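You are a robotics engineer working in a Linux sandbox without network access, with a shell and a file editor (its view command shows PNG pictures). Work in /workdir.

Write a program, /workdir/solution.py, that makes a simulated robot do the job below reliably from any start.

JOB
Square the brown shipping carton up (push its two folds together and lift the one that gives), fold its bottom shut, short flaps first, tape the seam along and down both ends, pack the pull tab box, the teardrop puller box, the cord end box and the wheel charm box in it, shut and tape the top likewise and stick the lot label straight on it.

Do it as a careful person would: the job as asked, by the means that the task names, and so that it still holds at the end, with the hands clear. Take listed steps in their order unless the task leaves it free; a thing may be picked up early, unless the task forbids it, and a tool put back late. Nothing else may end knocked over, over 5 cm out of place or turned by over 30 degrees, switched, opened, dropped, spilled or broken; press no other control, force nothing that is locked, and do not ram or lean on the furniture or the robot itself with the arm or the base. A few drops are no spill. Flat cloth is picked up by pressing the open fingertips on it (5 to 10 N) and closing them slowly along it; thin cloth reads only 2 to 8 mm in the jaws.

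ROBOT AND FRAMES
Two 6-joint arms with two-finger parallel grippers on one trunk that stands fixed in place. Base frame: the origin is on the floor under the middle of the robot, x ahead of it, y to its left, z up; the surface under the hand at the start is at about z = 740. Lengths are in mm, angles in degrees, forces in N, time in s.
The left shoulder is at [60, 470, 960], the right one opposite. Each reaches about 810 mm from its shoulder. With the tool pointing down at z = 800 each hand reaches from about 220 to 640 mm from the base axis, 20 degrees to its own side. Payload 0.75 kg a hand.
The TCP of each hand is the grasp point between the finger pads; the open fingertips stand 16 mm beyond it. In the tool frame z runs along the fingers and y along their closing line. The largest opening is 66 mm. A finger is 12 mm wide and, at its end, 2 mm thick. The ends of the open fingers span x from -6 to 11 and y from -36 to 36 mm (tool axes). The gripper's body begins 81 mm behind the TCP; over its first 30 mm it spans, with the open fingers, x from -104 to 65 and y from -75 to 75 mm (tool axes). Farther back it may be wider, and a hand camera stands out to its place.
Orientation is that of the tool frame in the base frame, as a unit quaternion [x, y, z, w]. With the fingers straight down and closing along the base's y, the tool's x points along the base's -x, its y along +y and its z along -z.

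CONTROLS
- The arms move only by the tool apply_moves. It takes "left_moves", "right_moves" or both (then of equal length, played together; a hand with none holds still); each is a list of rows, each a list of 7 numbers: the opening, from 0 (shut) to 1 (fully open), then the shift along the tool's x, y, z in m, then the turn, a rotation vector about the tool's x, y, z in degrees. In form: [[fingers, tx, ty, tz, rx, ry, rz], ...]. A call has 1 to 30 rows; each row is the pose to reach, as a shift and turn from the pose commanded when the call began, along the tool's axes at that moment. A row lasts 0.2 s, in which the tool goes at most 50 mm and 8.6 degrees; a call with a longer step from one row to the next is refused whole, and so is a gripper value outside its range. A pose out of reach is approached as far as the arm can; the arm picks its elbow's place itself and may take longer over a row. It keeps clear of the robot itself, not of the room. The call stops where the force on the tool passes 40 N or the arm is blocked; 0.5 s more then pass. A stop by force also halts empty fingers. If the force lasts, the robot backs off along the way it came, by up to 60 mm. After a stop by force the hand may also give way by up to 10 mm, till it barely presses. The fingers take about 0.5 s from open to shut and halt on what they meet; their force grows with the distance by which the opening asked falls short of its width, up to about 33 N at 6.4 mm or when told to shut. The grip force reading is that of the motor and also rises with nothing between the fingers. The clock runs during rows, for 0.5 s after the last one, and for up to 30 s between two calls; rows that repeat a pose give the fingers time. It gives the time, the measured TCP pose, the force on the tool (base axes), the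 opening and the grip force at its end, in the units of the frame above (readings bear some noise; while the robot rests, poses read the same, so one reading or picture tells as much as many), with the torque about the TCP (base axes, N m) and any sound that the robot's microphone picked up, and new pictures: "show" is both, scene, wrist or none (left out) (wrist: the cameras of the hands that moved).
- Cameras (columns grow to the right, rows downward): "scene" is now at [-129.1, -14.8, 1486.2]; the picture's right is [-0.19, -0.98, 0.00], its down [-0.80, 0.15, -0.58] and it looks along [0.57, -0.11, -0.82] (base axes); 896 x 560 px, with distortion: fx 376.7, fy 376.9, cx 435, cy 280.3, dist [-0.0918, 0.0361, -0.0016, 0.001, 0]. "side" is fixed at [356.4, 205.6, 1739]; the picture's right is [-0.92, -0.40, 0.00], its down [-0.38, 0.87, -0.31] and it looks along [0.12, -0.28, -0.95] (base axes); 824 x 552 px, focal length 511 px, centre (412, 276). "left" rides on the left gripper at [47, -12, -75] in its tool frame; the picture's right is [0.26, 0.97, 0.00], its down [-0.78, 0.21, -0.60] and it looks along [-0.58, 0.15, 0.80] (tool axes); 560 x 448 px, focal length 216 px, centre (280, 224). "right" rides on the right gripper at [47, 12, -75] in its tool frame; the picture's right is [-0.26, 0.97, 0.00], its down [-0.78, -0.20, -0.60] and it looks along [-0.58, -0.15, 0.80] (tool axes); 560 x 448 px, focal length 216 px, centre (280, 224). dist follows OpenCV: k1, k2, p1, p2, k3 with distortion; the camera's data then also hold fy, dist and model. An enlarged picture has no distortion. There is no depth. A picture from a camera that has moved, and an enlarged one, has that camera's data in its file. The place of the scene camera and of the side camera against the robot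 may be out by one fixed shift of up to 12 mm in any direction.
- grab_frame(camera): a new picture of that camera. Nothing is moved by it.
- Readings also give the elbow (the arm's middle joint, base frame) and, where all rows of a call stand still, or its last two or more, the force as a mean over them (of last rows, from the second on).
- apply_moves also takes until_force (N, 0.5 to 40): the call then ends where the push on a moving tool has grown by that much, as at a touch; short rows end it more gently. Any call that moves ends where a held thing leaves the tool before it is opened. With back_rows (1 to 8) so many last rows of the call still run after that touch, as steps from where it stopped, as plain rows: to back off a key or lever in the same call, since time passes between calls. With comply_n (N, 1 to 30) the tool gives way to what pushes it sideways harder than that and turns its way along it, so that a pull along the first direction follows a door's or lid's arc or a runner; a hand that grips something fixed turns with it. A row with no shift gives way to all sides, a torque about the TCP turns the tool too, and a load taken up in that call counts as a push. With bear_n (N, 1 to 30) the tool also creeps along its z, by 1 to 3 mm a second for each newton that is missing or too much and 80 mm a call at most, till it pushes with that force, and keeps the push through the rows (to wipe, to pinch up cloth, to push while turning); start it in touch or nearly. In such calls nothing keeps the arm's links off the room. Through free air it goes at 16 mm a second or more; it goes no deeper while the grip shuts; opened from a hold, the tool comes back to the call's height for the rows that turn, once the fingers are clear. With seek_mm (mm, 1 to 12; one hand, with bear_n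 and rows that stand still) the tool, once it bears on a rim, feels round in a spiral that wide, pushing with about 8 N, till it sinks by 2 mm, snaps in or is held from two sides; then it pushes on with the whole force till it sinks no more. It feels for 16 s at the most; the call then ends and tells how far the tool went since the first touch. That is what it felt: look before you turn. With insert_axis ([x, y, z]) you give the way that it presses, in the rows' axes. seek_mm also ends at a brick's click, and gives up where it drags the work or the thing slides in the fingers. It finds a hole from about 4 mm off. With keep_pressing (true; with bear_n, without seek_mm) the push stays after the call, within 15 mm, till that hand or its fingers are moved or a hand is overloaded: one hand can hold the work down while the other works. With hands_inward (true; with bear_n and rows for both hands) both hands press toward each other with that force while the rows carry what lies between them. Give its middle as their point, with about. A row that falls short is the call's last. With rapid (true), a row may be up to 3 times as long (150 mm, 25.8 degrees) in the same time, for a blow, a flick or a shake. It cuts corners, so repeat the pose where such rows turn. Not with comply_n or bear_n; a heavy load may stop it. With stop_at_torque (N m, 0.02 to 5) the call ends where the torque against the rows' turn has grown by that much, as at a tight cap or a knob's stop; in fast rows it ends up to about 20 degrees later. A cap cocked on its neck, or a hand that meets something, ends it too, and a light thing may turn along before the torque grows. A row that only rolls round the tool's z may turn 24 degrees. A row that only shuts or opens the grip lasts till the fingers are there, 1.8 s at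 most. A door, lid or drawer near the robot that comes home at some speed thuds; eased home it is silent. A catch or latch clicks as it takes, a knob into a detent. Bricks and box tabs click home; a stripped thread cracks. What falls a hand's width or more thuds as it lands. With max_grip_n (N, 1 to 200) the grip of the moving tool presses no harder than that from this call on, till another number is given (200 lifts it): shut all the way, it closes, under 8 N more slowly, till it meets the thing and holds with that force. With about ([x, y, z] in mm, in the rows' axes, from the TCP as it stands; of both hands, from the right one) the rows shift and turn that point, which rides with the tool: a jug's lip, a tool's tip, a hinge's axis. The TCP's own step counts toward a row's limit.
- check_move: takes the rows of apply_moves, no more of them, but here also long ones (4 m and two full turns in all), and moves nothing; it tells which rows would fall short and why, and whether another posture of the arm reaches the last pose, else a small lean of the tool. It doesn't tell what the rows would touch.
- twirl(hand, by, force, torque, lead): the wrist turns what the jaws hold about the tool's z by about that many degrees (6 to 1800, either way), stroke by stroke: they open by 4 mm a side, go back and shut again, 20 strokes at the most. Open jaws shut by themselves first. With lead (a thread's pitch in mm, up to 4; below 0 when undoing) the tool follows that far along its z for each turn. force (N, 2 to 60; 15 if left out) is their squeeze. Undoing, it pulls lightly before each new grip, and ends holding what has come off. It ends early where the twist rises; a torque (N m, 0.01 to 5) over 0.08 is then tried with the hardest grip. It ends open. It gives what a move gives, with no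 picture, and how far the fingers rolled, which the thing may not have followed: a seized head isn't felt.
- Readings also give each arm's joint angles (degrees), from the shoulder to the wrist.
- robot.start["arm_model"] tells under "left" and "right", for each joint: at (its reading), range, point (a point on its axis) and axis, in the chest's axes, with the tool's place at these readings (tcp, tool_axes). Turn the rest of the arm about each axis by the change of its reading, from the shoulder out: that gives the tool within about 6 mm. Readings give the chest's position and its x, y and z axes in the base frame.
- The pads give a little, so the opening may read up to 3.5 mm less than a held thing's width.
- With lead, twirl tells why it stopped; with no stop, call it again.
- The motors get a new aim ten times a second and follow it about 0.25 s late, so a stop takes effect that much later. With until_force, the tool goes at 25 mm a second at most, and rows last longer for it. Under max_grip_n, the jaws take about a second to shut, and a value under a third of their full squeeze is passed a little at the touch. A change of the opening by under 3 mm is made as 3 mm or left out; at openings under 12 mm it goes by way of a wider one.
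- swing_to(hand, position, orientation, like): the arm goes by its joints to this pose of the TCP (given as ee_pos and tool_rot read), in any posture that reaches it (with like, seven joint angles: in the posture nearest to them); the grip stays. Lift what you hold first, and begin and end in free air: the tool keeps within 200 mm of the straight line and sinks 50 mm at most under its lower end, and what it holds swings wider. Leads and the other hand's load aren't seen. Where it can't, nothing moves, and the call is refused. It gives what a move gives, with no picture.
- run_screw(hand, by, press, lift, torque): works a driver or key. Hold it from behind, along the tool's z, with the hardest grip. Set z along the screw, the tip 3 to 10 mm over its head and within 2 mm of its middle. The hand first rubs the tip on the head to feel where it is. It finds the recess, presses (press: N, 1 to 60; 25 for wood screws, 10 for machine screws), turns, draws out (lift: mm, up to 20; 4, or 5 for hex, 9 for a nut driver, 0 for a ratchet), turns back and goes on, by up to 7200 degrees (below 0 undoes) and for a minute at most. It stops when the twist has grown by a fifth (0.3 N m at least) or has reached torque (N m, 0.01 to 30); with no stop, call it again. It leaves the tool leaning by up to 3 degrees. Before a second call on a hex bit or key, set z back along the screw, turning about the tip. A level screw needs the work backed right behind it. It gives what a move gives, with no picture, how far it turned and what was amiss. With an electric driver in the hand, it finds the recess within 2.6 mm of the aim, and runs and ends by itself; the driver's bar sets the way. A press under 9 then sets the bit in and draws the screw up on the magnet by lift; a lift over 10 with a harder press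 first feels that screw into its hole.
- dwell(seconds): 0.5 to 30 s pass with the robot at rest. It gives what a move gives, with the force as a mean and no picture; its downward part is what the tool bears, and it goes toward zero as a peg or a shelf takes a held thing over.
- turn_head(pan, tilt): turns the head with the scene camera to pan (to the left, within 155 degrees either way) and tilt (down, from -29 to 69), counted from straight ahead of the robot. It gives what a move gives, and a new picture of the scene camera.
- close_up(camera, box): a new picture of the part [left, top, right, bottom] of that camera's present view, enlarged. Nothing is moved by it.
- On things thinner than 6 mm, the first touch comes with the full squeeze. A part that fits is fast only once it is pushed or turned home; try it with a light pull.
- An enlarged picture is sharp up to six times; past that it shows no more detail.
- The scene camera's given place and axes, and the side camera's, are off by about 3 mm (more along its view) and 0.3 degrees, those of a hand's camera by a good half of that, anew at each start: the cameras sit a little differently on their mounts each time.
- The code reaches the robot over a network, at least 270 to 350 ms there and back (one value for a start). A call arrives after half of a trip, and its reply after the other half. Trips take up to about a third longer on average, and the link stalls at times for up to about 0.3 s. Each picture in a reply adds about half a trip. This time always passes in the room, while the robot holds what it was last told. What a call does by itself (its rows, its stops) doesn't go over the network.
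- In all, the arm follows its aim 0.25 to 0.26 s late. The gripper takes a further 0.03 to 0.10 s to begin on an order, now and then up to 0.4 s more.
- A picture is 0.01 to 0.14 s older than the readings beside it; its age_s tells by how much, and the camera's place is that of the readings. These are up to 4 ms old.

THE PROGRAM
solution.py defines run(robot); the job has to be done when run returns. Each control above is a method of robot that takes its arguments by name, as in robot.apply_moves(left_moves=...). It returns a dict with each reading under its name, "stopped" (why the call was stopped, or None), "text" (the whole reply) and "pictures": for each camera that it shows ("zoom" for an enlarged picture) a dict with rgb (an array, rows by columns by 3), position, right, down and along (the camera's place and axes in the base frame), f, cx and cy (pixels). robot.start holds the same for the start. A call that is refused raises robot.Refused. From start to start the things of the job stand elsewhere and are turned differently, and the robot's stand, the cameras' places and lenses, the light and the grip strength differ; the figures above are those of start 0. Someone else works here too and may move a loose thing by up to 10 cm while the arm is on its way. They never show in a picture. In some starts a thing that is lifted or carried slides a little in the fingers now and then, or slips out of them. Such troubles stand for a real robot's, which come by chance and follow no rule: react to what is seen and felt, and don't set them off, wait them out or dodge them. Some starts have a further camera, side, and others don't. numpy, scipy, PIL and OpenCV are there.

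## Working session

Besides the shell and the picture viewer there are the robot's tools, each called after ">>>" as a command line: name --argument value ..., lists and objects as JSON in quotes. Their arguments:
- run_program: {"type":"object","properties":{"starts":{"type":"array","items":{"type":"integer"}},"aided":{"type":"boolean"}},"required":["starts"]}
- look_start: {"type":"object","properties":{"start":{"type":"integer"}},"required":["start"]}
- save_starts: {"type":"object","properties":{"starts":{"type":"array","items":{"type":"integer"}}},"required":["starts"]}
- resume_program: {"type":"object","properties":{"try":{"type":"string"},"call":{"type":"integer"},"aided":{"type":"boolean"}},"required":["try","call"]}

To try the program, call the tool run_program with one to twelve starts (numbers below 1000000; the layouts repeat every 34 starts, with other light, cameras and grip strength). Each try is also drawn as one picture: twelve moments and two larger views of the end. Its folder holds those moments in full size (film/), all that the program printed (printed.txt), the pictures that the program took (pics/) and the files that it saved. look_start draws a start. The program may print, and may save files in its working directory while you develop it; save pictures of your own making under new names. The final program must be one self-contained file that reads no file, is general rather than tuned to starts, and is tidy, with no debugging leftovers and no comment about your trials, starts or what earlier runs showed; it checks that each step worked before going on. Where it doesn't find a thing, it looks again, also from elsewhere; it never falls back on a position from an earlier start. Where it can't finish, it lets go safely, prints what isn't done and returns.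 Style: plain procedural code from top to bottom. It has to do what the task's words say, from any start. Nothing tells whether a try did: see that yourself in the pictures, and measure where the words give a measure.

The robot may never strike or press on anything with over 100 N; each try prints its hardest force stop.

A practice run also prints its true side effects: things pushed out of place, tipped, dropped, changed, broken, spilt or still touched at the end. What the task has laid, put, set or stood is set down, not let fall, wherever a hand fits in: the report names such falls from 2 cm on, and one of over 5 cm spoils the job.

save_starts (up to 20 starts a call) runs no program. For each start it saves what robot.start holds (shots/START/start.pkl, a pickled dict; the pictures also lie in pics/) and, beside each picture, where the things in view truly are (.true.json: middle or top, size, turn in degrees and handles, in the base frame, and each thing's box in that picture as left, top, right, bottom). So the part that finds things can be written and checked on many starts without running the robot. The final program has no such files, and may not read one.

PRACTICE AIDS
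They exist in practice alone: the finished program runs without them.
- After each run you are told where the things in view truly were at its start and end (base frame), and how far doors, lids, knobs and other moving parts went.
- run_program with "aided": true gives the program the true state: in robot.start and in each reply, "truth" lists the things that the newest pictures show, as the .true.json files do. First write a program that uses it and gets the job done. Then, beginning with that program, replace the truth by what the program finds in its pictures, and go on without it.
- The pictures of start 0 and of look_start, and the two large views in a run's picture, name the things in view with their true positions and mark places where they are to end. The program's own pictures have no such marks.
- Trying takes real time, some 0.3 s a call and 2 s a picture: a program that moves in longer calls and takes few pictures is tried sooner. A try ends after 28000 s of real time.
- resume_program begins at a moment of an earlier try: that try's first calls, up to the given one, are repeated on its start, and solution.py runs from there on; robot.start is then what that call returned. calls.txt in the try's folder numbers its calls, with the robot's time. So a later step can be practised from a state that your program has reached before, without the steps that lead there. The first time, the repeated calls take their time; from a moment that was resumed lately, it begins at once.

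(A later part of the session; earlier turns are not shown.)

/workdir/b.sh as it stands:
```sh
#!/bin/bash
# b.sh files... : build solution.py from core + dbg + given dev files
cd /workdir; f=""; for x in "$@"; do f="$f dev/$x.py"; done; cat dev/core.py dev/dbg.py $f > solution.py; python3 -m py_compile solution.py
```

```bash
cd /workdir && cat dev/steps.py dev/m2.py dev/dry.py
```

```text
# ---------------------------------------------------------------- folding

HALF_LENGTH, HALF_WIDTH, FLAP = 114, 78.5, 73
BOTTOM, TOP = 909, 836
TIP = vec(2.5, 0, 16)
PAD = vec(2.5, 0, 6)
SHUT_JAWS = [to(g=0), to(), to(), to()]
carton = {}


def stand_at(pose):
    """Notes where the carton stands: s runs along its seam to the left, c across it away from the robot."""
    c, s, _ = rz(pose[2]).T
    carton.update(pose=vec(pose), centre=vec(pose[0], pose[1], 0), yaw=pose[2], s=s, c=c)
    return s, c


def locate(height):
    """Looks where the standing carton, which reaches up to that height, is now."""
    body = block((-HALF_WIDTH, HALF_WIDTH), (-HALF_LENGTH, HALF_LENGTH), (741, height))
    directions = stand_at(see_carton(lambda pose: [at(pose, body)], carton['pose'], [40, 40, 15]))
    check('located')
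    return directions


def on(s, c, z):
    return carton['centre'] + s * carton['s'] + c * carton['c'] + z * UP


def leaning(toward, by, closing):
    """Tool orientation for fingers that point down and, by that angle, toward a level direction."""
    return axes(toward * sind(by) - UP * cosd(by), closing)


def short_flap_arc(end, hinge, angle, off=0):
    """The place for a fingertip that pushes a short flap (end: 1 left, -1 right) which stands at that angle."""
    r = 62 - angle / 6
    return on(end * (111 - r * sind(angle) + (7 + off) * cosd(angle)), 0, hinge + r * cosd(angle) + (7 + off) * sind(angle))


def fold_short_flaps(top, goal):
    """Creases the right flap until it stays down, and leaves the left hand holding the left one down."""
    hinge = top - 6
    arm['right']['contact'], arm['left']['contact'] = PAD, TIP

    def pinch(angle, back=0):
        Q, R = rot(-carton['c'] * angle), leaning(carton['c'], 25, carton['s'])
        return on(-111, -10, hinge) + Q @ (67 * UP - back * R[:, 2]), Q @ R

    go('right', via('right', *pinch(0, 55), .55) + [to(*pinch(0, 25)), to(*pinch(0))] + SHUT_JAWS)
    go('right', [to(*pinch(a)) for a in (8, 16, 24, 32, 40, 32, 24)], turn=4)
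    was, way = carton['pose'], []
    for f in (.25, .5, .75, 1):
        s, c = stand_at(between(was, goal, f))
        way.append(to(*pinch(22)))
    go('right', way + [to(), to(g=.35), to(), to(*pinch(22, 45))], step=15, turn=4)
    check('creased')

    arm['right']['contact'] = TIP
    left, right = leaning(-s, 28, c), leaning(s, 50, -c)
    move(via('left', on(175, 0, hinge + 70), left, 1), [to(on(-150, 0, hinge + 120), right, 1)])
    move([to(on(135, 0, hinge - 5)), to(on(118, 0, hinge - 5))], [to(short_flap_arc(-1, hinge, 10, 25)), to(short_flap_arc(-1, hinge, 18, 4))], step=20)
    pushes = [(a, 3 * cosd(a) * s) for a in (30, 45, 60, 75, 90)]
    move([to(push=-f) for a, f in pushes], [to(short_flap_arc(-1, hinge, a), push=f - 4 * sind(a) * UP) for a, f in pushes] + [to()], step=8)
    check('pushed')
    upright = leaning(c, 10, s)
    move([to(push=[0, 0, 0]), to(aim('left') + 15 * s, g=0), to(short_flap_arc(1, hinge, 0, 10) + 20 * c)],
         [to(short_flap_arc(-1, hinge, 70, 10), push=[0, 0, 0]), to(on(-95, 0, hinge + 85)), to(on(-92, 0, hinge + 85), upright)])
    go('right', [to(on(-92, 0, hinge + 40)), to(on(-92, 0, hinge - 23)), to(on(-109, 0, hinge - 23), g=14 / 66), to(), to()], step=12)
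    check('straddled')
    go('right', [to(g=.5), to(on(-88, 0, hinge - 20), g=.8)], step=8)
    pushes = [(a, 4 * cosd(a) * s) for a in (0, 15, 30, 45, 60, 75, 92)]
    move([to(short_flap_arc(1, hinge, a) + 20 * c, push=-f - 3 * sind(a) * UP) for a, f in pushes] + [to()],
         [to(push=f) for a, f in pushes], step=8)
    check('left pushed')
    go('right', [to(on(-92, 0, hinge - 20), g=1, push=[0, 0, 0]), to(), to(on(-92, 0, hinge + 95))], step=20)
    check('shorts')


def fold_long_flaps(top):
    """Creases both long flaps and leaves the left hand holding them shut."""
    s, c, hinge = carton['s'], carton['c'], top - 2
    arm['right']['contact'] = PAD

    def pinch(side, angle, back=0):
        Q, R = rot(-side * s * angle), leaning(s, 58, side * c)
        return on(-94, side * 75.5, hinge) + Q @ (63 * UP - back * R[:, 2]), Q @ R

    go('right', via('right', on(-150, -76, hinge + 125), pinch(-1, 0)[1], .5) + [to(*pinch(-1, 0, 45)), to(*pinch(-1, 0, 20)), to(*pinch(-1, 0))] + SHUT_JAWS)
    go('right', [to(*pinch(-1, a)) for a in range(8, 49, 8)], turn=4)
    check('near 48')
    go('left', [to(on(100, 20, hinge + 28), push=[0, 0, 0]), to(on(165, 0, hinge + 85), leaning(-s, 28, c), 1)])
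    go('right', [to(*pinch(-1, a)) for a in (56, 64, 72, 78, 78, 65, 52, 44)] + [to(g=.3), to(), to(*pinch(-1, 42, 55))], turn=4.5)
    check('near')
    go('right', [to(aim('right') - 15 * s + 40 * UP)])
    go('right', via('right', on(-145, 60, hinge + 110), pinch(1, 0)[1], .5) + [to(*pinch(1, 0, 45)), to(*pinch(1, 0, 20)), to(*pinch(1, 0))] + SHUT_JAWS)
    go('right', [to(*pinch(1, a)) for a in range(8, 73, 8)], turn=4)
    check('far')
    go('left', [to(on(85, -20, hinge + 85)), to(on(75, -20, hinge + 65)), to(on(75, -12, hinge + 45)), to(on(75, 0, hinge + 30), push=-4 * UP)], step=12)
    go('right', [to(*pinch(1, 60), .35), to(), to(aim('right') - 45 * s + 8 * UP), to(aim('right') - 100 * s + 50 * UP)], step=15)
    check('out')
    go('left', [to(on(75, 0, hinge + 18), g=.7, push=-8 * UP), to(on(75, 0, hinge + 6), g=.5, push=-15 * UP), to()], step=5)
    check('shut')


# ---------------------------------------------------------------- taping

GRIP_ON_GUN, ROLLER_ON_GUN = vec(-40, -18.3, 774), vec(141.5, -50.5, 769)
MIDDLE = vec(2.5, 0, 0)
gun = {}


def in_hand(points, slip):
    """Points of the gun in the right tool's frame, when the gun has slipped by this shift and turn in the jaws."""
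    return (points - GRIP_ON_GUN) @ DOWN @ rot(slip[3:]).T + MIDDLE + slip[:3]


def see_gun_in_hand():
    """Looks how the gun has slipped in the right hand, and gives the distance by which that moves its roller."""
    a = arm['right']

    def parts_at(slip):
        return [in_hand(part, slip) @ a['facing'].T + a['at'] for part in (GUN_HUB, GUN_HANDLE)]

    view = look('right', parts_at(np.zeros(6))[0], 90)
    found = [outline_pose(view, hue(view, 'red'), parts_at, vec(0, 0, 0, 0, pivot, 0), [5, 1.5, 5, 2, 20, 2]) for pivot in (0, 25)]
    gun['slip'], share = max(found, key=lambda f: f[1])
    noteview('gun', view, hue(view, 'red'), parts_at(gun['slip']), gun['slip'], share)
    gun_report()
    if share < .3:
        raise Trouble('the tape gun is not in the hand as it should be')
    return np.linalg.norm(in_hand(ROLLER_ON_GUN, gun['slip']) - in_hand(ROLLER_ON_GUN, np.zeros(6)))


def gun_leaning(by):
    """Tool orientation in which the gun's handle leads along the seam, raised by that angle."""
    return axes(carton['c'], UP * cosd(by) - carton['s'] * sind(by)) @ rot(gun['slip'][3:]).T


def take_gun():
    a = arm['right']
    a['contact'] = MIDDLE
    pose = hover('tape gun', 'right', lambda pose: (at(pose, GRIP_ON_GUN) + 70 * UP, rz(pose[2]) @ DOWN))
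    grip = at(pose, GRIP_ON_GUN)
    go('right', to(grip + 28 * UP, rz(pose[2]) @ DOWN))
    settle('right')
    go('right', [to(grip)] + SHUT_JAWS, step=10)
    if not 18 < a['width'] < 26:
        raise Trouble('the tape gun was not gripped')
    a.update(holds='tape gun', load=2.6, load_at=vec(-70, 25, 0))
    go('right', [to(grip + 40 * UP), to()], step=12)
    if see_gun_in_hand() > 25:
        put_gun_down(pose)
        raise Trouble('the tape gun slipped in the hand')
    go('right', [to(grip + 100 * UP), to([420, -470, 1000])], step=25)


def put_gun_down(pose):
    a = arm['right']
    a['contact'] = in_hand(GRIP_ON_GUN, gun['slip'])
    grip, R = at(pose, GRIP_ON_GUN), rz(pose[2]) @ DOWN @ rot(gun['slip'][3:]).T
    if aim('right')[2] > 870:
        go('right', via('right', vec(420, -470, 1020), R) + [to(grip + 110 * UP), to(grip + 40 * UP)])
    go('right', [to(grip, R), to()], step=8)
    a.update(holds=None, load=0.0)
    go('right', [to(), to(g=.8), to(), to(), to(grip + 60 * UP), to(grip + 180 * UP)])
    seen['tape gun'] = pose


def tape_seam(top):
    """Rolls one strip up the right end, along the seam and down the left end, and cuts it."""
    s, c = locate(top)
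    a = arm['right']
    go('right', via('right', on(-172, 0, top + 190), gun_leaning(68)))
    see_gun_in_hand()
    a['contact'] = in_hand(ROLLER_ON_GUN, gun['slip'])
    go('right', [to(on(-152, 0, top - 25), gun_leaning(90)), to(on(-140, 0, top - 56))], step=20)
    settle('right')
    check('gun')
    go('right', [to(on(-126, 0, top - 50)), to(on(-126, 0, top - 40), push=5 * s)], step=5)
    check('touch')
    go('right', [to(on(-126, 0, top - 6))], step=5)
    check('wall')
    go('right', [to(on(-126, 0, top + 16)), to(on(-108, 0, top + 20), push=[0, 0, 0]), to(on(-90, 0, top + 18))], step=5)
    check('over')
    go('right', [to(on(-88, 0, top + 12)), to(on(-84, 0, top + 12), push=-6 * UP), to()], step=5)
    check('edge')
    if (aim('right') - point('right')) @ s > 20:
        raise Trouble('edge')
    go('right', to(on(0, 0, top + 12), gun_leaning(90)), step=10)
    away = unit(.62 * s + .78 * c)
    go('left', [to(push=[0, 0, 0]), to(on(85, 15, top + 30)), to(on(66, 58, top + 30), leaning(-away, 50, np.cross(away, UP)), .45),
                to(on(62, 55, top + 4)), to(push=-14 * UP)], step=15)
    check('half')
    for x, lean in ((60, 60), (90, 46), (105, 42), (114, 41)):
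        go('right', to(on(x, 0, top + 12), gun_leaning(lean), push=-6 * UP), step=8, turn=4)
        check(f's{x}')
    for angle in (20, 40, 60, 80, 90):
        out = s * sind(angle) + UP * cosd(angle)
        go('right', to(on(116 - angle // 90 * 2, 0, top) + 12 * out, gun_leaning(40), push=-4 * out), step=4)
        check(f't{angle}')
    go('right', [to(on(126, 0, top - 48)), to()], step=5)
    check('wall2')
    for lean in (45, 50, 55, 60, 70):
        go('right', [to(R=gun_leaning(lean)), to()], turn=3)
        check('cut')
        if 'snap' in latest['text']:
            break
    go('right', [to(push=[0, 0, 0]), to(on(150, 0, top - 35), gun_leaning(65)), to(on(150, -10, top + 50), gun_leaning(75))], step=15)
    go('left', [to(push=[0, 0, 0]), to(aim('left') + 40 * UP + 30 * away), to(on(200, 150, top + 100))])
    check('taped')
    go('right', [to(on(0, -20, top + 60), gun_leaning(90)), to(on(-130, -20, top + 60))])
    see_gun_in_hand()


# ---------------------------------------------------------------- carrying the carton

def clasp(pose, z, roll, gap=0, squeeze=0):
    """Way points at which the open fingertips of both hands point at the carton's end walls."""
    s, c = stand_at(pose)
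    lean = 90 - 12 * cosd(roll)
    return [to(on(end * (HALF_LENGTH + gap), 0, z), rot(-s * roll) @ leaning(-end * s, lean, -end * c), 1, -end * squeeze * s)
            for end in (1, -1)]


def both(legs, **options):
    return move(*map(list, zip(*legs)), **options)


def take_carton(height, z, roll, squeeze):
    locate(height)
    pose = carton['pose']
    for h in HANDS:
        arm[h]['contact'] = TIP
    move(*[via(h, *way[:3]) for h, way in zip(HANDS, clasp(pose, 970, roll, 50))])
    both([clasp(pose, z + 30, roll, 25), clasp(pose, z, roll, 14)])
    settle(*HANDS, within=2, tries=2)
    both([clasp(pose, z, roll, 1)] + [clasp(pose, z, roll, 1, squeeze)] * 2, step=6)
    check('clasped')
    return pose


def leave_carton(pose, z, roll, squeeze):
    both([clasp(pose, z - 4, roll, 1, squeeze)] * 2, step=5)
    check('down')
    both([clasp(pose, z - 2, roll, 1), clasp(pose, z + 2, roll, 15)], step=6)
    both([clasp(pose, z + 40, roll, 30), clasp(pose, 980, roll, 50)])


def turn_over(goal):
    """Lifts the carton between both hands, rolls it half a turn and sets it down at the goal."""
    start = take_carton(BOTTOM, 828, -15, 5)
    both([clasp(start, 880, -15, 1, 5)] + [clasp(between(start, goal, f), 900, -15, 1, 5) for f in (1 / 3, 2 / 3, 1)], step=15, turn=4)
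    check('lifted')
    both([clasp(goal, 900, roll, 1, 5) for roll in (30, 75, 120, 165)], turn=6)
    check('rolled')
    both([clasp(goal, 835, 165, 1, 5)], step=12)
    leave_carton(goal, 821, 165, 5)
    check('upright')


def shift_carton(height, goal):
    """Carries the upright carton to the goal, barely off the table."""
    start = take_carton(height, 821, 160, 7)
    both([clasp(between(start, goal, f), 829, 160, 1, 7) for f in (0, 1 / 3, 2 / 3, 1)], step=12, turn=3)
    leave_carton(goal, 821, 160, 7)
    check('shifted')


# ---------------------------------------------------------------- packing and labelling

# For each box in turn: its place along the seam, the level that it stands on, and the tilt that keeps the hand off the flaps.
PACKING = (70, 748, 22), (0, 744, 0), (70, 782, 22), (0, 778, 0)


def pack_box(name, s, floor, tilt):
    take_box(name, 20, 195)
    locate(TOP + FLAP)
    place = shifted(carton['pose'], 0, s)
    put_box(place, floor, 955, 20, 20, tilt)
    del seen[name]
    view = look('left', at(place, block((-45, 45), (-26, 26), [floor + BOX_HEIGHT])), 40)
    found = spot_rectangle(view, (77, 39) if BOXES[name] else (90, 52), floor + BOX_HEIGHT, place, 20, place[2] + np.arange(-16, 17, 4))
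    keepview('packed' + name[0], view); note('packed', place, found); box_report('packed', name, place)


def label_grip(ahead):
    return axes(ahead * cosd(24) - UP * sind(24), UP)


def take_label():
    """Pinches the label's free end and peels it off the feeder."""
    def grip(pose, back, up):
        return at(pose, [-51 - back, 0, LABEL_LEVEL + up]), label_grip(rz(pose[2])[:, 0])

    arm['left']['contact'] = PAD
    pose = hover('label', 'left', lambda pose: grip(pose, 76, 70), .6)
    go('left', to(*grip(pose, 41, 10)))
    settle('left')
    go('left', to(*grip(pose, 0, 0)), step=8)
    settle('left')
    go('left', SHUT_JAWS)
    arm['left']['holds'] = 'label'
    go('left', [to(*grip(pose, back, up)) for back, up in ((0, 10), (15, 25), (30, 50), (50, 90), (50, 120))], step=6)
    label_report('peeled')


def stick_label():
    """Lays the label along the far flap, free end first, and dabs it down."""
    s, c = locate(TOP)
    arm['right']['contact'] = TIP
    move(via('left', on(40, 32, TOP + 95), label_grip(-s)), via('right', on(-130, 10, TOP + 110), leaning(s, 35, -c), .7))
    settle('left')
    label_report('above')
    go('left', [to(on(x, 32, TOP + z)) for x, z in ((31, 72), (33, 60), (37, 45), (41, 30), (44, 18), (46, 12), (46, 12))], step=5)
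    label_report('laid')

    def dab(x):
        go('right', [to(on(x, 32, TOP + 14), push=[0, 0, 0]), to(on(x, 32, TOP + 1)), to(push=-5 * UP), to(), to(push=[0, 0, 0]), to(on(x, 32, TOP + 14))], step=7)

    go('right', to(on(-48, 32, TOP + 40)))
    dab(-46)
    go('right', [to(on(-20, 32, TOP + 14)), to(on(-20, 32, TOP + 1)), to(push=-5 * UP), to()], step=7)
    arm['left']['holds'] = None
    go('left', [to(aim('left') + 4 * UP, g=.2), to(), to(), to(aim('left') + 40 * s + 8 * UP)], step=5)
    go('left', to(on(200, 80, TOP + 100)))
    go('right', [to(push=[0, 0, 0]), to(aim('right') + 14 * UP)], step=7)
    for x in (3, 26, 48):
        dab(x)
    label_report('stuck')
    rest(*HANDS)


def job(robot):
    if 'STATE' in globals():
        resume(robot)
    else:
        MEM.update(side='side' in robot.start['pictures'], aided='truth' in robot.start)
        start_arms(robot)
        for h in HANDS:
            mount_eye(h, robot.start['pictures'][h])
            restart(h)
        rest(*HANDS)
        if not DRY:
            mount_eye('scene', bot.turn_head(pan=-7, tilt=52)['pictures']['scene'])
            calibrate()
        edges = table_edges()
        for name in ('tape gun', 'label', *BOXES):
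            find(name)
        things, behind = gun_outlines() + [feeder_outline()], far_things()
        MEM.update(edges=edges, things=things, behind=behind, goal=squaring_pose(edges[0], things, behind), home=seen['tape gun'])
        note('goal', MEM['goal'], seen['flat carton'], edges)
    edges, things, behind, goal, home = (MEM[k] for k in ('edges', 'things', 'behind', 'goal', 'home'))
    ahead = np.clip(edges[0] - 305, 0, 20)
    work = vec(378 + ahead, -88, 21)
    if stage('park'):
        park_boxes(goal, edges)
    if stage('square'):
        attempt(square_carton, goal, things, behind)
    if stage('stand'):
        attempt(stand_carton_up, vec(385 + ahead, -45, 0))
    for end, top in (('b', BOTTOM), ('t', TOP)):
        if top == TOP:
            if stage('flip'):
                turn_over(vec(min(375 + ahead, seen['label'][0] - 192), 50, -2))
                rest('right')
            for name, place in zip(BOXES, PACKING):
                if stage('pack' + name[0]):
                    attempt(pack_box, name, *place)
            if stage('shift'):
                shift_carton(TOP + FLAP, work)
                locate(TOP + FLAP)
        if stage('short' + end):
            fold_short_flaps(top, work)
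        if stage('long' + end):
            fold_long_flaps(top)
        if stage('gun' + end):
            attempt(take_gun)
        if stage('tape' + end):
            tape_seam(top)
        if stage('back' + end):
            put_gun_down(home if top == TOP else vec(home[0], min(home[1], -505), home[2]))
            rest(*HANDS)
            if not DRY: snap('scene', 'taped' + end, on(0, 0, top), 400); MEM['side'] and snap('side', 'tapeds' + end, on(0, 0, top), 400)
    if stage('label'):
        if seen['label'][1] < 105:
            shift_carton(TOP, vec(work[0], seen['label'][1] - 200, 21))
            rest('right')
        take_label()
    if stage('stick'):
        stick_label()
    if not DRY: snap('scene', 'end', on(0, 0, TOP), 400)


def run(robot):
    try:
        job(robot)
    except Done:
        pass
    except Trouble as trouble:
        import traceback
        print('TROUBLE', trouble, [f'{f.name}:{f.lineno}' for f in traceback.extract_tb(trouble.__traceback__)])
        if DRY: raise
"""dry.py [start]: plays solution.py on a kinematic stand-in; prints per-call joint margins where they are poor"""
import sys,pickle,builtins,traceback,numpy as np
G={'__name__':'sol'}; exec(compile(open('/workdir/solution.py').read(),'solution.py','exec'),G); globals().update({k:v for k,v in G.items() if k not in('print','__name__')})
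VERB='-v' in sys.argv
sys.path.insert(0,'/workdir/dev'); from sweep import cloud; CL=cloud(.5)[::3]
class Dry:
    class Refused(Exception): pass
    def __init__(s,st):
        s.start=st; s.q={h:vec(st[h+'_joint angles'])[JOINTS] for h in HANDS}; s.t=0; s.g={h:1 for h in HANDS}; s.cmd={}
        start_arms(s)
    def reply(s):
        r={'stopped':None,'text':'','time':s.t,'chest position':s.start['chest position']}
        for h in HANDS:
            p,R=forward(h,s.q[h])[:2]
            r.update({h+'_ee_pos':p,h+'_tool_rot':Rotation.from_matrix(R).as_quat(),h+'_joint angles':np.insert(s.q[h],2,0),h+'_wrist_force':np.zeros(3),h+'_torque':np.zeros(3),h+'_gripper_width':max(66*s.g[h],51 if getattr(s,'grip',0)==14 and h=='left' else 21 if arm[h]['contact'] is G['MIDDLE'] else 3),h+'_gripper_force':0})
        return r
    def line(s): return ' '.join([f'{f.name}:{f.lineno}' for f in traceback.extract_stack() if f.filename=='solution.py' and f.lineno>OFFS and f.name not in('run','job','both')][-2:])
    def apply_moves(s,**k):
        s.grip=k.get('max_grip_n',getattr(s,'grip',0))
        for h in HANDS:
            if h+'_moves' not in k: continue
            p0,R0=s.cmd[h]; Q=[s.q[h]]; miss=0
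            for r in k[h+'_moves']:
                s.cmd[h]=p0+R0@vec(r[1:4])*1000,R0@rot(r[4:]); s.g[h]=r[0]; q,m=inverse(h,*s.cmd[h],Q[-1]); Q.append(q); miss=max(miss,m)
            Q=vec(Q); s.q[h]=Q[-1]; lo,hi=arm[h]['range']; mar=np.minimum(Q-lo,hi-Q).min(0); jump=np.abs(np.diff(Q,axis=0)).max()
            bad=[f'miss {miss:.0f}']*int(miss>1)+[f'elbow {Q[:,2].min():.0f}']*int(Q[:,2].min()<38)+[f'pitch {np.abs(Q[:,4]).min():.0f}']*int(np.abs(Q[:,4]).min()<13)+[f'j{mar.argmin()} margin {mar.min():.0f}']*int(mar.min()<5)+[f'jump {jump:.0f}']*int(jump>22)
            P=np.vstack([CL@(R0@rot(r[4:])).T+p0+R0@vec(r[1:4])*1000 for r in k[h+'_moves']]); P=P[P[:,2]<843]; bad+=[f'plate {P[:,0].min():.0f}'] if len(P) and P[:,0].min()<183 else []
            if bad or VERB: print('L',s.line(),h[0],aim(h).round(),Q[-1].round(),*bad)
        s.t+=.2*len(r)+1; return s.reply()
    def swing_to(s,hand,position,orientation,like=None):
        s.cmd[hand]=vec(position),Rotation.from_quat(orientation).as_matrix(); s.q[hand],m=inverse(hand,*s.cmd[hand],vec(like)[JOINTS])
        if m>1 or VERB: print('L',s.line(),'swing',hand,s.q[hand].round(),round(m))
        return s.reply()
    def dwell(s,seconds): return s.reply()
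OFFS=open('/workdir/solution.py').read().split('# ---- end of aids')[0].count('\n')+1+(2 if 'STATE' in G else 0)
G['DRY']=True; G['print']=lambda *a:None
for n in ('snap','mark','others','angs','rep','note'): G[n]=lambda *a,**k:None
G['carton_pose']=lambda show=True:G['EXPECT']
def feel(ways,**k):
    for h in ways: G['move'](**{h:to(vec(*aim(h)[:2],744 if k.get('hold')==5 else 740))}); arm[h]['at']=arm[h]['p'].copy(); arm[h]['facing']=arm[h]['R']
    return True
G['feel']=feel
L=pickle.load(open('/workdir/dev/layouts.pkl','rb'))
if 'find' in G:
    G['find']=lambda name,hand=None:seen[name]
    G['glance']=lambda name,cam,near:near
    def sg(): gun['slip']=np.zeros(6); return 0
    G['see_gun_in_hand']=sg; G['look']=G['spot_rectangle']=G['keepview']=lambda *a:None
    G['see_carton']=lambda parts,guess,spread:guess
    G['far_things']=lambda:vec([(seen["label"][0]+45,y) for y in np.arange(-450,-140,20)+seen["label"][1]])
    def fr(tag,goal=None):
        if tag=='dragged': seen['flat carton']=goal
    G['flat_report']=fr
st=pickle.load(open('/workdir/shots/29/start.pkl','rb'))
for n in [int(a) for a in sys.argv[1:] if a.isdigit()] or [29]:
    print('== layout',n)
    if 'find' in G: seen.clear(); seen.update({k:v.copy() for k,v in L[n].items() if k in THINGS}); G['table_edges']=lambda:L[n]['edges']
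    try: G['run'](Dry(st))
    except Trouble as e: print('TROUBLE',e)
    if 'find' in G and VERB: print({k[:4]:v.round().tolist() for k,v in seen.items()})
```

```bash
cd /workdir && ./b.sh vision find steps prep m2 && python3 dev/dry.py -v 29 | grep -n -i stand_carton | cut -c1-200
```

```text
94:L stand_carton_up:1597 r [360. -82. 917.] [  67.   21.  128. -131.   54.   74.]
95:L stand_carton_up:1600 r [399. -61. 911.] [  63.   24.  119. -134.   50.   73.]
96:L stand_carton_up:1604 r [397. -61. 925.] [  64.   28.  120. -138.   61.   72.]
97:L stand_carton_up:1607 r [462. -45. 988.] [ 39.  33.  57.  24.  70. -56.] jump 23
98:L stand_carton_up:1609 r [462. -45. 967.] [ 39.  34.  61.  25.  66. -58.]
99:L stand_carton_up:1611 r [ 462.  -73. 1015.] [ 36.  27.  59.  25.  73. -57.]
100:L stand_carton_up:1613 rest:778 r [ 462.  -73. 1015.] [ 36.  27.  59.  25.  73. -57.]
101:L stand_carton_up:1613 rest:779 r [ 240. -520. 1040.] [-15. -33. 122.  -0.  90. -15.]
```

```bash
cd /workdir && python3 dev/dry.py -v 5 15 | grep -n -i stand_carton | cut -c1-200
```

```text
112:L stand_carton_up:1597 r [ 320. -161.  917.] [  70.    5.  145. -126.   57.   73.]
113:L stand_carton_up:1597 r [ 320. -161.  917.] [  70.   12.  146. -130.   62.   80.]
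114:L stand_carton_up:1600 r [ 359. -142.  911.] [  64.   15.  138. -136.   58.   80.]
115:L stand_carton_up:1604 r [ 357. -142.  925.] [  65.   20.  139. -137.   70.   78.]
116:L stand_carton_up:1607 r [462. -45. 988.] [ 39.  33.  57.  24.  70. -56.] jump 29
117:L stand_carton_up:1609 r [462. -45. 967.] [ 39.  34.  61.  25.  66. -58.]
118:L stand_carton_up:1611 r [ 462.  -73. 1015.] [ 36.  27.  59.  25.  73. -57.]
119:L stand_carton_up:1613 rest:778 r [ 462.  -73. 1015.] [ 36.  27.  59.  25.  73. -57.]
120:L stand_carton_up:1613 rest:779 r [ 240. -520. 1040.] [-15. -33. 122.  -0.  90. -15.]
523:L stand_carton_up:1597 r [ 351. -158.  917.] [  61.    5.  144. -142.   52.   79.]
524:L stand_carton_up:1597 r [ 351. -158.  917.] [  61.   13.  144. -145.   58.   84.]
525:L stand_carton_up:1600 r [ 389. -135.  911.] [  56.   17.  135. -149.   54.   84.]
526:L stand_carton_up:1604 r [ 387. -135.  925.] [  58.   21.  137. -150.   67.   81.]
527:L stand_carton_up:1607 r [478. -45. 988.] [ 38.  37.  51.  24.  73. -55.] pitch 10 jump 44
528:L stand_carton_up:1609 r [478. -45. 967.] [ 38.  37.  55.  25.  69. -58.]
529:L stand_carton_up:1611 r [ 479.  -73. 1015.] [ 35.  31.  53.  25.  76. -57.]
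530:L stand_carton_up:1613 rest:778 r [ 479.  -73. 1015.] [ 35.  31.  53.  25.  76. -57.]
531:L stand_carton_up:1613 rest:779 r [ 240. -520. 1040.] [-15. -33. 122.  -0.  90. -15.]
```

>>> run_program --starts '[29,6,9,15,0,18]' --aided true

```text
start 29: the program ran to its end; ended at 459 s after 271 calls; force stops 0; side effects: lot carton back bottom is still touched; lot carton front bottom is still touched; tape gun is still touched; picture: runs/066_start29/film.png
truly, at the start (base frame, mm): pull tab box middle [355.0, 142.0, 757.0], turned -127.0 degrees; brown shipping carton inside top [474.0, -34.0, 818.0], turned -92.0 degrees; teardrop puller box middle [342.0, 263.0, 757.0], turned 54.0 degrees; cord end box middle [557.0, 146.0, 757.0], turned -133.0 degrees; wheel charm box middle [495.0, 263.0, 757.0], turned 129.0 degrees; lot label middle [654.0, 215.0, 815.0], turned -90.0 degrees; brown shipping carton left bottom flap middle [435.0, 2.0, 748.0], turned to 0.0 degrees (shut 90.0, open 0.0); brown shipping carton front bottom flap middle [430.0, -33.0, 742.0], turned to 0.0 degrees (shut 90.0, open 0.0); brown shipping carton back bottom flap middle [425.0, -182.0, 751.0], turned to 0.0 degrees (shut 90.0, open 0.0); brown shipping carton right bottom flap middle [428.0, -218.0, 744.0], turned to -0.0 degrees (shut 90.0, open 0.0); brown shipping carton left wall middle [515.0, 0.0, 748.0], turned to 2.0 degrees (shut 90.0, open 0.0); brown shipping carton back wall middle [509.0, -185.0, 751.0], turned to 178.0 degrees (shut 90.0, open 0.0); brown shipping carton left top flap middle [595.0, -3.0, 748.0], turned to 0.0 degrees (shut 90.0, open 0.0); label feeder middle [680.0, 215.0, 777.0], turned -90.0 degrees; brown shipping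 carton front top flap middle [597.0, -38.0, 742.0], turned to 0.0 degrees (shut 90.0, open 0.0)
truly, at the end (base frame, mm): brown shipping carton middle [302.0, -102.0, 862.0], turned -70.0 degrees; pull tab box middle [403.0, 349.0, 757.0], turned -90.0 degrees; brown shipping carton inside top [373.0, -75.0, 902.0], turned -70.0 degrees; teardrop puller box middle [322.0, 289.0, 757.0], turned -90.0 degrees; cord end box middle [321.0, 410.0, 757.0], turned 90.0 degrees; wheel charm box middle [495.0, 263.0, 757.0], turned 129.0 degrees; lot label middle [654.0, 215.0, 815.0], turned -90.0 degrees; brown shipping carton left bottom flap middle [348.0, -8.0, 903.0], turned to 90.0 degrees (shut 90.0, open 0.0); red tape gun middle [459.0, -449.0, 993.0], turned 6.0 degrees; brown shipping carton front bottom flap middle [337.0, -89.0, 908.0], turned to 90.3 degrees (shut 90.0, open 0.0); brown shipping carton left wall middle [336.0, 28.0, 861.0], turned to 88.5 degrees (shut 90.0, open 0.0); brown shipping carton back bottom flap middle [411.0, -65.0, 908.0], turned to 90.3 degrees (shut 90.0, open 0.0); brown shipping carton back wall middle [447.0, -53.0, 863.0], turned to 91.5 degrees (shut 90.0, open 0.0); brown shipping carton right bottom flap middle [400.0, -146.0, 906.0], turned to 90.0 degrees (shut 90.0, open 0.0); brown shipping carton left top flap middle [337.0, 26.0, 781.0], turned to -0.0 degrees (shut 90.0, open 0.0); brown shipping carton front top flap middle [303.0, -103.0, 778.0], turned to 0.2 degrees (shut 90.0, open 0.0)
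truly, parts that move: brown shipping carton left bottom flap turns from 90 (shut) to 0 (open) degrees: 0 at the start, 0 to 90 on the way, 90 at the end; brown shipping carton front bottom flap turns from 90 (shut) to 0 (open) degrees: 0 at the start, -1.2 to 90.3 on the way, 90.3 at the end; brown shipping carton back bottom flap turns from 90 (shut) to 0 (open) degrees: 0 at the start, -8 to 90.3 on the way, 90.3 at the end; brown shipping carton right bottom flap turns from 90 (shut) to 0 (open) degrees: -0 at the start, -0 to 148.3 on the way, 90 at the end; brown shipping carton left wall turns from 90 (shut) to 0 (open) degrees: 2 at the start, 2 to 135 on the way, 88.5 at the end; brown shipping carton back wall turns from 90 (shut) to 0 (open) degrees: 178 at the start, 45 to 178 on the way, 91.5 at the end; brown shipping carton left top flap turns from 90 (shut) to 0 (open) degrees: 0 at the start, 0 to 0 on the way, -0 at the end; brown shipping carton front top flap turns from 90 (shut) to 0 (open) degrees: 0 at the start, -0.4 to 1.4 on the way, 0.2 at the end

start 6: the program ran to its end; ended at 497 s after 282 calls; force stops 1, the hardest at 40 N; side effects: lot carton front bottom is still touched; picture: runs/066_start6/film.png
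truly, at the start (base frame, mm): brown shipping carton middle [370.0, -240.0, 742.0], turned -90.0 degrees; pull tab box middle [265.0, -31.0, 757.0], turned 176.0 degrees; brown shipping carton inside top [330.0, -240.0, 818.0], turned -90.0 degrees; teardrop puller box middle [265.0, 91.0, 757.0], turned -38.0 degrees; cord end box middle [458.0, -63.0, 757.0], turned 121.0 degrees; wheel charm box middle [423.0, 71.0, 757.0], turned -21.0 degrees; lot label middle [554.0, 15.0, 815.0], turned -90.0 degrees; brown shipping carton left wall middle [370.0, -205.0, 748.0], turned to 2.0 degrees (shut 90.0, open 0.0); brown shipping carton back wall middle [370.0, -390.0, 751.0], turned to 178.0 degrees (shut 90.0, open 0.0); brown shipping carton front top flap middle [454.0, -240.0, 742.0], turned to 0.0 degrees (shut 90.0, open 0.0); brown shipping carton left top flap middle [450.0, -205.0, 748.0], turned to 0.0 degrees (shut 90.0, open 0.0); brown shipping carton back top flap middle [454.0, -390.0, 751.0], turned to 0.0 degrees (shut 90.0, open 0.0); brown shipping carton left bottom flap middle [290.0, -205.0, 748.0], turned to 0.0 degrees (shut 90.0, open 0.0); brown shipping carton front bottom flap middle [286.0, -240.0, 742.0], turned to 0.0 degrees (shut 90.0, open 0.0); brown shipping carton back bottom flap middle [286.0, -390.0, 751.0], turned to 0.0 degrees (shut 90.0, open 0.0); label feeder middle [580.0, 15.0, 777.0], turned -90.0 degrees
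truly, at the end (base frame, mm): brown shipping carton middle [339.0, -98.0, 874.0], turned -57.0 degrees; pull tab box middle [449.0, 283.0, 757.0], turned -90.0 degrees; brown shipping carton inside top [406.0, -54.0, 906.0], turned -57.0 degrees; teardrop puller box middle [293.0, 285.0, 757.0], turned 89.0 degrees; cord end box middle [529.0, 295.0, 757.0], turned 91.0 degrees; wheel charm box middle [369.0, 330.0, 757.0], turned -60.0 degrees; lot label middle [554.0, 15.0, 815.0], turned -90.0 degrees; brown shipping carton right bottom flap middle [461.0, -132.0, 940.0], turned to 31.7 degrees (shut 90.0, open 0.0); brown shipping carton front bottom flap middle [348.0, -92.0, 957.0], turned to 4.5 degrees (shut 90.0, open 0.0); brown shipping carton right wall middle [466.0, -153.0, 866.0], turned to 87.4 degrees (shut 90.0, open 0.0); brown shipping carton left bottom flap middle [367.0, 4.0, 909.0], turned to 88.6 degrees (shut 90.0, open 0.0); brown shipping carton left wall middle [344.0, 35.0, 866.0], turned to 87.4 degrees (shut 90.0, open 0.0); brown shipping carton back bottom flap middle [478.0, -15.0, 943.0], turned to -0.4 degrees (shut 90.0, open 0.0); brown shipping carton right top flap middle [460.0, -157.0, 787.0], turned to -1.1 degrees (shut 90.0, open 0.0); brown shipping carton back wall middle [471.0, -20.0, 859.0], turned to 92.6 degrees (shut 90.0, open 0.0); brown shipping carton front top flap middle [331.0, -102.0, 790.0], turned to -1.5 degrees (shut 90.0, open 0.0)
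truly, parts that move: brown shipping carton left wall turns from 90 (shut) to 0 (open) degrees: 2 at the start, 2 to 135 on the way, 87.4 at the end; brown shipping carton back wall turns from 90 (shut) to 0 (open) degrees: 178 at the start, 45 to 178 on the way, 92.6 at the end; brown shipping carton front top flap turns from 90 (shut) to 0 (open) degrees: 0 at the start, -2.8 to 1.3 on the way, -1.5 at the end; brown shipping carton left top flap turns from 90 (shut) to 0 (open) degrees: 0 at the start, 0 to 1.2 on the way, 1.1 at the end; brown shipping carton back top flap turns from 90 (shut) to 0 (open) degrees: 0 at the start, 0 to 15 on the way, 15 at the end; brown shipping carton left bottom flap turns from 90 (shut) to 0 (open) degrees: 0 at the start, 0 to 89 on the way, 88.6 at the end; brown shipping carton front bottom flap turns from 90 (shut) to 0 (open) degrees: 0 at the start, -2.6 to 4.5 on the way, 4.5 at the end; brown shipping carton back bottom flap turns from 90 (shut) to 0 (open) degrees: 0 at the start, -7 to 0.7 on the way, -0.4 at the end

start 9: the program ran to its end; ended at 335 s after 206 calls; force stops 3, the hardest at 47 N; side effects: none; picture: runs/066_start9/film.png
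truly, at the start (base frame, mm): brown shipping carton middle [414.0, -77.0, 742.0], turned -72.0 degrees; pull tab box middle [322.0, 144.0, 757.0], turned -37.0 degrees; brown shipping carton inside top [376.0, -90.0, 818.0], turned -72.0 degrees; teardrop puller box middle [300.0, 264.0, 757.0], turned -175.0 degrees; cord end box middle [518.0, 163.0, 757.0], turned 101.0 degrees; wheel charm box middle [463.0, 288.0, 757.0], turned 156.0 degrees; lot label middle [604.0, 215.0, 815.0], turned -90.0 degrees; brown shipping carton left bottom flap middle [327.0, -69.0, 748.0], turned to 0.0 degrees (shut 90.0, open 0.0); brown shipping carton left wall middle [403.0, -44.0, 748.0], turned to 2.0 degrees (shut 90.0, open 0.0); brown shipping carton front bottom flap middle [334.0, -104.0, 742.0], turned to 0.0 degrees (shut 90.0, open 0.0); brown shipping carton left top flap middle [479.0, -19.0, 748.0], turned to 0.0 degrees (shut 90.0, open 0.0); brown shipping carton front top flap middle [493.0, -51.0, 742.0], turned to 0.0 degrees (shut 90.0, open 0.0); brown shipping carton back bottom flap middle [381.0, -246.0, 751.0], turned to 0.0 degrees (shut 90.0, open 0.0); brown shipping carton back wall middle [461.0, -220.0, 751.0], turned to 178.0 degrees (shut 90.0, open 0.0); brown shipping carton back top flap middle [540.0, -193.0, 751.0], turned to 0.0 degrees (shut 90.0, open 0.0); label feeder middle [630.0, 215.0, 777.0], turned -90.0 degrees
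truly, at the end (base frame, mm): brown shipping carton middle [465.0, -65.0, 742.0], turned -124.0 degrees; pull tab box middle [286.0, 364.0, 757.0], turned 90.0 degrees; brown shipping carton inside top [432.0, -43.0, 819.0], turned -124.0 degrees; teardrop puller box middle [300.0, 264.0, 757.0], turned -175.0 degrees; cord end box middle [366.0, 384.0, 757.0], turned 91.0 degrees; wheel charm box middle [463.0, 288.0, 757.0], turned 156.0 degrees; lot label middle [604.0, 215.0, 815.0], turned -90.0 degrees; brown shipping carton front bottom flap middle [396.0, -18.0, 742.0], turned to -0.1 degrees (shut 90.0, open 0.0); brown shipping carton left bottom flap middle [418.0, 9.0, 749.0], turned to -0.4 degrees (shut 90.0, open 0.0); brown shipping carton right wall middle [363.0, -219.0, 744.0], turned to 2.0 degrees (shut 90.0, open 0.0); brown shipping carton right bottom flap middle [296.0, -175.0, 744.0], turned to -0.0 degrees (shut 90.0, open 0.0); brown shipping carton back wall middle [382.0, -190.0, 751.0], turned to 178.0 degrees (shut 90.0, open 0.0); brown shipping carton back bottom flap middle [313.0, -143.0, 751.0], turned to 0.0 degrees (shut 90.0, open 0.0); brown shipping carton left wall middle [485.0, -36.0, 748.0], turned to 2.0 degrees (shut 90.0, open 0.0); brown shipping carton right top flap middle [430.0, -263.0, 744.0], turned to 0.1 degrees (shut 90.0, open 0.0); brown shipping carton back top flap middle [452.0, -236.0, 751.0], turned to 0.0 degrees (shut 90.0, open 0.0)
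truly, parts that move: brown shipping carton left bottom flap turns from 90 (shut) to 0 (open) degrees: 0 at the start, -1.1 to 0 on the way, -0.4 at the end; brown shipping carton left wall turns from 90 (shut) to 0 (open) degrees: 2 at the start, 2 to 2 on the way, 2 at the end; brown shipping carton front bottom flap turns from 90 (shut) to 0 (open) degrees: 0 at the start, -0.1 to 0.1 on the way, -0.1 at the end; brown shipping carton left top flap turns from 90 (shut) to 0 (open) degrees: 0 at the start, 0 to 0 on the way, 0 at the end; brown shipping carton front top flap turns from 90 (shut) to 0 (open) degrees: 0 at the start, 0 to 0.2 on the way, 0.2 at the end; brown shipping carton back bottom flap turns from 90 (shut) to 0 (open) degrees: 0 at the start, 0 to 0 on the way, 0 at the end; brown shipping carton back wall turns from 90 (shut) to 0 (open) degrees: 178 at the start, 178 to 178 on the way, 178 at the end; brown shipping carton back top flap turns from 90 (shut) to 0 (open) degrees: 0 at the start, 0 to 0 on the way, 0 at the end

start 15: the program ran to its end; ended at 462 s after 271 calls; force stops 1, the hardest at 40 N; side effects: lot carton front bottom is still touched; picture: runs/066_start15/film.png
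truly, at the start (base frame, mm): brown shipping carton middle [509.0, -138.0, 742.0], turned -89.0 degrees; pull tab box middle [480.0, 93.0, 757.0], turned 41.0 degrees; brown shipping carton inside top [469.0, -139.0, 818.0], turned -89.0 degrees; teardrop puller box middle [401.0, 250.0, 757.0], turned 9.0 degrees; cord end box middle [600.0, 81.0, 757.0], turned 79.0 degrees; wheel charm box middle [598.0, 253.0, 757.0], turned -102.0 degrees; lot label middle [704.0, 158.0, 815.0], turned -89.0 degrees; brown shipping carton left bottom flap middle [429.0, -105.0, 748.0], turned to 0.0 degrees (shut 90.0, open 0.0); brown shipping carton front bottom flap middle [425.0, -140.0, 742.0], turned to 0.0 degrees (shut 90.0, open 0.0); brown shipping carton left wall middle [508.0, -103.0, 748.0], turned to 2.0 degrees (shut 90.0, open 0.0); brown shipping carton back bottom flap middle [428.0, -290.0, 751.0], turned to 0.0 degrees (shut 90.0, open 0.0); brown shipping carton right bottom flap middle [433.0, -325.0, 744.0], turned to -0.0 degrees (shut 90.0, open 0.0); label feeder middle [730.0, 158.0, 777.0], turned -89.0 degrees; brown shipping carton back wall middle [512.0, -288.0, 751.0], turned to 178.0 degrees (shut 90.0, open 0.0); brown shipping carton left top flap middle [588.0, -102.0, 748.0], turned to 0.0 degrees (shut 90.0, open 0.0)
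truly, at the end (base frame, mm): brown shipping carton middle [357.0, -111.0, 874.0], turned -57.0 degrees; pull tab box middle [362.0, 405.0, 757.0], turned -90.0 degrees; brown shipping carton inside top [424.0, -67.0, 906.0], turned -57.0 degrees; teardrop puller box middle [363.0, 289.0, 757.0], turned -90.0 degrees; cord end box middle [446.0, 293.0, 757.0], turned 89.0 degrees; wheel charm box middle [598.0, 253.0, 757.0], turned -102.0 degrees; lot label middle [704.0, 158.0, 815.0], turned -89.0 degrees; brown shipping carton right bottom flap middle [471.0, -133.0, 924.0], turned to 64.2 degrees (shut 90.0, open 0.0); brown shipping carton front bottom flap middle [370.0, -103.0, 956.0], turned to 11.5 degrees (shut 90.0, open 0.0); brown shipping carton right wall middle [484.0, -166.0, 866.0], turned to 87.3 degrees (shut 90.0, open 0.0); brown shipping carton left bottom flap middle [384.0, -9.0, 909.0], turned to 88.9 degrees (shut 90.0, open 0.0); brown shipping carton left wall middle [361.0, 21.0, 866.0], turned to 87.3 degrees (shut 90.0, open 0.0); brown shipping carton back bottom flap middle [495.0, -28.0, 942.0], turned to -0.6 degrees (shut 90.0, open 0.0); brown shipping carton right top flap middle [477.0, -170.0, 787.0], turned to 0.6 degrees (shut 90.0, open 0.0); brown shipping carton back wall middle [488.0, -33.0, 859.0], turned to 92.7 degrees (shut 90.0, open 0.0); brown shipping carton front top flap middle [349.0, -116.0, 790.0], turned to -1.3 degrees (shut 90.0, open 0.0)
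truly, parts that move: brown shipping carton left bottom flap turns from 90 (shut) to 0 (open) degrees: 0 at the start, 0 to 89.2 on the way, 88.9 at the end; brown shipping carton front bottom flap turns from 90 (shut) to 0 (open) degrees: 0 at the start, -1.4 to 11.5 on the way, 11.5 at the end; brown shipping carton left wall turns from 90 (shut) to 0 (open) degrees: 2 at the start, 2 to 135 on the way, 87.3 at the end; brown shipping carton back bottom flap turns from 90 (shut) to 0 (open) degrees: 0 at the start, -7.7 to 0.6 on the way, -0.6 at the end; brown shipping carton right bottom flap turns from 90 (shut) to 0 (open) degrees: -0 at the start, -0 to 114.8 on the way, 64.2 at the end; brown shipping carton back wall turns from 90 (shut) to 0 (open) degrees: 178 at the start, 45 to 178 on the way, 92.7 at the end; brown shipping carton left top flap turns from 90 (shut) to 0 (open) degrees: 0 at the start, 0 to 0.3 on the way, 0.3 at the end; brown shipping carton back top flap turns from 90 (shut) to 0 (open) degrees: 0 at the start, 0 to 15 on the way, 15 at the end

start 0: the program ran to its end; ended at 347 s after 214 calls; force stops 0; side effects: none; picture: runs/066_start0/film.png
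truly, at the start (base frame, mm): pull tab box middle [416.0, 34.0, 757.0], turned -2.0 degrees; brown shipping carton inside top [486.0, -168.0, 818.0], turned -94.0 degrees; teardrop puller box middle [402.0, 156.0, 757.0], turned -176.0 degrees; cord end box middle [527.0, 41.0, 757.0], turned -67.0 degrees; wheel charm box middle [536.0, 160.0, 757.0], turned 7.0 degrees; lot label middle [645.0, 87.0, 815.0], turned -95.0 degrees; brown shipping carton left bottom flap middle [448.0, -130.0, 748.0], turned to 0.0 degrees (shut 90.0, open 0.0); brown shipping carton front bottom flap middle [442.0, -164.0, 742.0], turned to 0.0 degrees (shut 90.0, open 0.0); brown shipping carton back bottom flap middle [431.0, -314.0, 751.0], turned to 0.0 degrees (shut 90.0, open 0.0); brown shipping carton left wall middle [528.0, -136.0, 748.0], turned to 2.0 degrees (shut 90.0, open 0.0); brown shipping carton back wall middle [514.0, -320.0, 751.0], turned to 178.0 degrees (shut 90.0, open 0.0); label feeder middle [671.0, 85.0, 777.0], turned -95.0 degrees; brown shipping carton left top flap middle [608.0, -141.0, 748.0], turned to 0.0 degrees (shut 90.0, open 0.0); brown shipping carton front top flap middle [609.0, -177.0, 742.0], turned to 0.0 degrees (shut 90.0, open 0.0); brown shipping carton back top flap middle [598.0, -326.0, 751.0], turned to 0.0 degrees (shut 90.0, open 0.0)
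truly, at the end (base frame, mm): brown shipping carton middle [466.0, -149.0, 742.0], turned -118.0 degrees; pull tab box middle [390.0, 291.0, 757.0], turned -91.0 degrees; brown shipping carton inside top [431.0, -131.0, 818.0], turned -118.0 degrees; teardrop puller box middle [318.0, 292.0, 757.0], turned -91.0 degrees; cord end box middle [465.0, 293.0, 757.0], turned -90.0 degrees; wheel charm box middle [572.0, 241.0, 757.0], turned 15.0 degrees; lot label middle [645.0, 87.0, 815.0], turned -95.0 degrees; brown shipping carton front bottom flap middle [392.0, -111.0, 742.0], turned to 0.1 degrees (shut 90.0, open 0.0); brown shipping carton left bottom flap middle [412.0, -81.0, 748.0], turned to 0.0 degrees (shut 90.0, open 0.0); brown shipping carton left wall middle [483.0, -118.0, 748.0], turned to 2.0 degrees (shut 90.0, open 0.0); brown shipping carton right wall middle [381.0, -314.0, 744.0], turned to 2.0 degrees (shut 90.0, open 0.0); brown shipping carton right bottom flap middle [310.0, -277.0, 744.0], turned to -0.0 degrees (shut 90.0, open 0.0); brown shipping carton back wall middle [397.0, -282.0, 751.0], turned to 178.0 degrees (shut 90.0, open 0.0); brown shipping carton back bottom flap middle [323.0, -244.0, 751.0], turned to 0.0 degrees (shut 90.0, open 0.0); brown shipping carton back top flap middle [471.0, -321.0, 751.0], turned to 0.0 degrees (shut 90.0, open 0.0); brown shipping carton left top flap middle [553.0, -155.0, 748.0], turned to 0.0 degrees (shut 90.0, open 0.0)
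truly, parts that move: brown shipping carton left bottom flap turns from 90 (shut) to 0 (open) degrees: 0 at the start, 0 to 0 on the way, 0 at the end; brown shipping carton front bottom flap turns from 90 (shut) to 0 (open) degrees: 0 at the start, 0 to 0.1 on the way, 0.1 at the end; brown shipping carton back bottom flap turns from 90 (shut) to 0 (open) degrees: 0 at the start, 0 to 0 on the way, 0 at the end; brown shipping carton left wall turns from 90 (shut) to 0 (open) degrees: 2 at the start, 2 to 2 on the way, 2 at the end; brown shipping carton back wall turns from 90 (shut) to 0 (open) degrees: 178 at the start, 178 to 178 on the way, 178 at the end; brown shipping carton left top flap turns from 90 (shut) to 0 (open) degrees: 0 at the start, 0 to 0 on the way, 0 at the end; brown shipping carton front top flap turns from 90 (shut) to 0 (open) degrees: 0 at the start, 0 to 0.1 on the way, 0.1 at the end; brown shipping carton back top flap turns from 90 (shut) to 0 (open) degrees: 0 at the start, 0 to 0 on the way, 0 at the end

start 18: the program ran to its end; ended at 420 s after 227 calls; force stops 0; side effects: none; picture: runs/066_start18/film.png
truly, at the start (base frame, mm): brown shipping carton middle [427.0, -208.0, 742.0], turned -84.0 degrees; pull tab box middle [321.0, -7.0, 757.0], turned -153.0 degrees; brown shipping carton inside top [388.0, -212.0, 818.0], turned -84.0 degrees; teardrop puller box middle [328.0, 124.0, 757.0], turned -145.0 degrees; cord end box middle [439.0, 43.0, 757.0], turned -83.0 degrees; wheel charm box middle [476.0, 146.0, 757.0], turned 169.0 degrees; lot label middle [596.0, 21.0, 815.0], turned -82.0 degrees; brown shipping carton left bottom flap middle [344.0, -181.0, 748.0], turned to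 0.0 degrees (shut 90.0, open 0.0); brown shipping carton front bottom flap middle [344.0, -216.0, 742.0], turned to 0.0 degrees (shut 90.0, open 0.0); label feeder middle [622.0, 25.0, 777.0], turned -82.0 degrees; brown shipping carton left wall middle [423.0, -173.0, 748.0], turned to 2.0 degrees (shut 90.0, open 0.0); brown shipping carton left top flap middle [503.0, -164.0, 748.0], turned to 0.0 degrees (shut 90.0, open 0.0); brown shipping carton back bottom flap middle [360.0, -365.0, 751.0], turned to 0.0 degrees (shut 90.0, open 0.0); brown shipping carton front top flap middle [511.0, -199.0, 742.0], turned to 0.0 degrees (shut 90.0, open 0.0); brown shipping carton back wall middle [443.0, -357.0, 751.0], turned to 178.0 degrees (shut 90.0, open 0.0)
truly, at the end (base frame, mm): brown shipping carton middle [427.0, -208.0, 742.0], turned -84.0 degrees; pull tab box middle [321.0, -7.0, 757.0], turned -153.0 degrees; brown shipping carton inside top [388.0, -212.0, 818.0], turned -84.0 degrees; teardrop puller box middle [372.0, 290.0, 757.0], turned 90.0 degrees; cord end box middle [439.0, 43.0, 757.0], turned -83.0 degrees; wheel charm box middle [295.0, 293.0, 757.0], turned -90.0 degrees; lot label middle [596.0, 21.0, 815.0], turned -82.0 degrees; brown shipping carton back bottom flap middle [360.0, -365.0, 751.0], turned to 0.0 degrees (shut 90.0, open 0.0); red tape gun middle [435.0, -597.0, 769.0], turned 20.0 degrees; brown shipping carton back wall middle [443.0, -357.0, 751.0], turned to 178.0 degrees (shut 90.0, open 0.0); brown shipping carton front bottom flap middle [344.0, -216.0, 742.0], turned to 0.0 degrees (shut 90.0, open 0.0); brown shipping carton back top flap middle [526.0, -348.0, 751.0], turned to 0.0 degrees (shut 90.0, open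 0.0)
truly, parts that move: brown shipping carton left bottom flap turns from 90 (shut) to 0 (open) degrees: 0 at the start, 0 to 0 on the way, 0 at the end; brown shipping carton front bottom flap turns from 90 (shut) to 0 (open) degrees: 0 at the start, 0 to 0 on the way, 0 at the end; brown shipping carton left wall turns from 90 (shut) to 0 (open) degrees: 2 at the start, 2 to 2 on the way, 2 at the end; brown shipping carton left top flap turns from 90 (shut) to 0 (open) degrees: 0 at the start, 0 to 0 on the way, 0 at the end; brown shipping carton back bottom flap turns from 90 (shut) to 0 (open) degrees: 0 at the start, 0 to 0 on the way, 0 at the end; brown shipping carton front top flap turns from 90 (shut) to 0 (open) degrees: 0 at the start, 0 to 0 on the way, 0 at the end; brown shipping carton back wall turns from 90 (shut) to 0 (open) degrees: 178 at the start, 178 to 178 on the way, 178 at the end; brown shipping carton back top flap turns from 90 (shut) to 0 (open) degrees: 0 at the start, 0 to 0 on the way, 0 at the end
```

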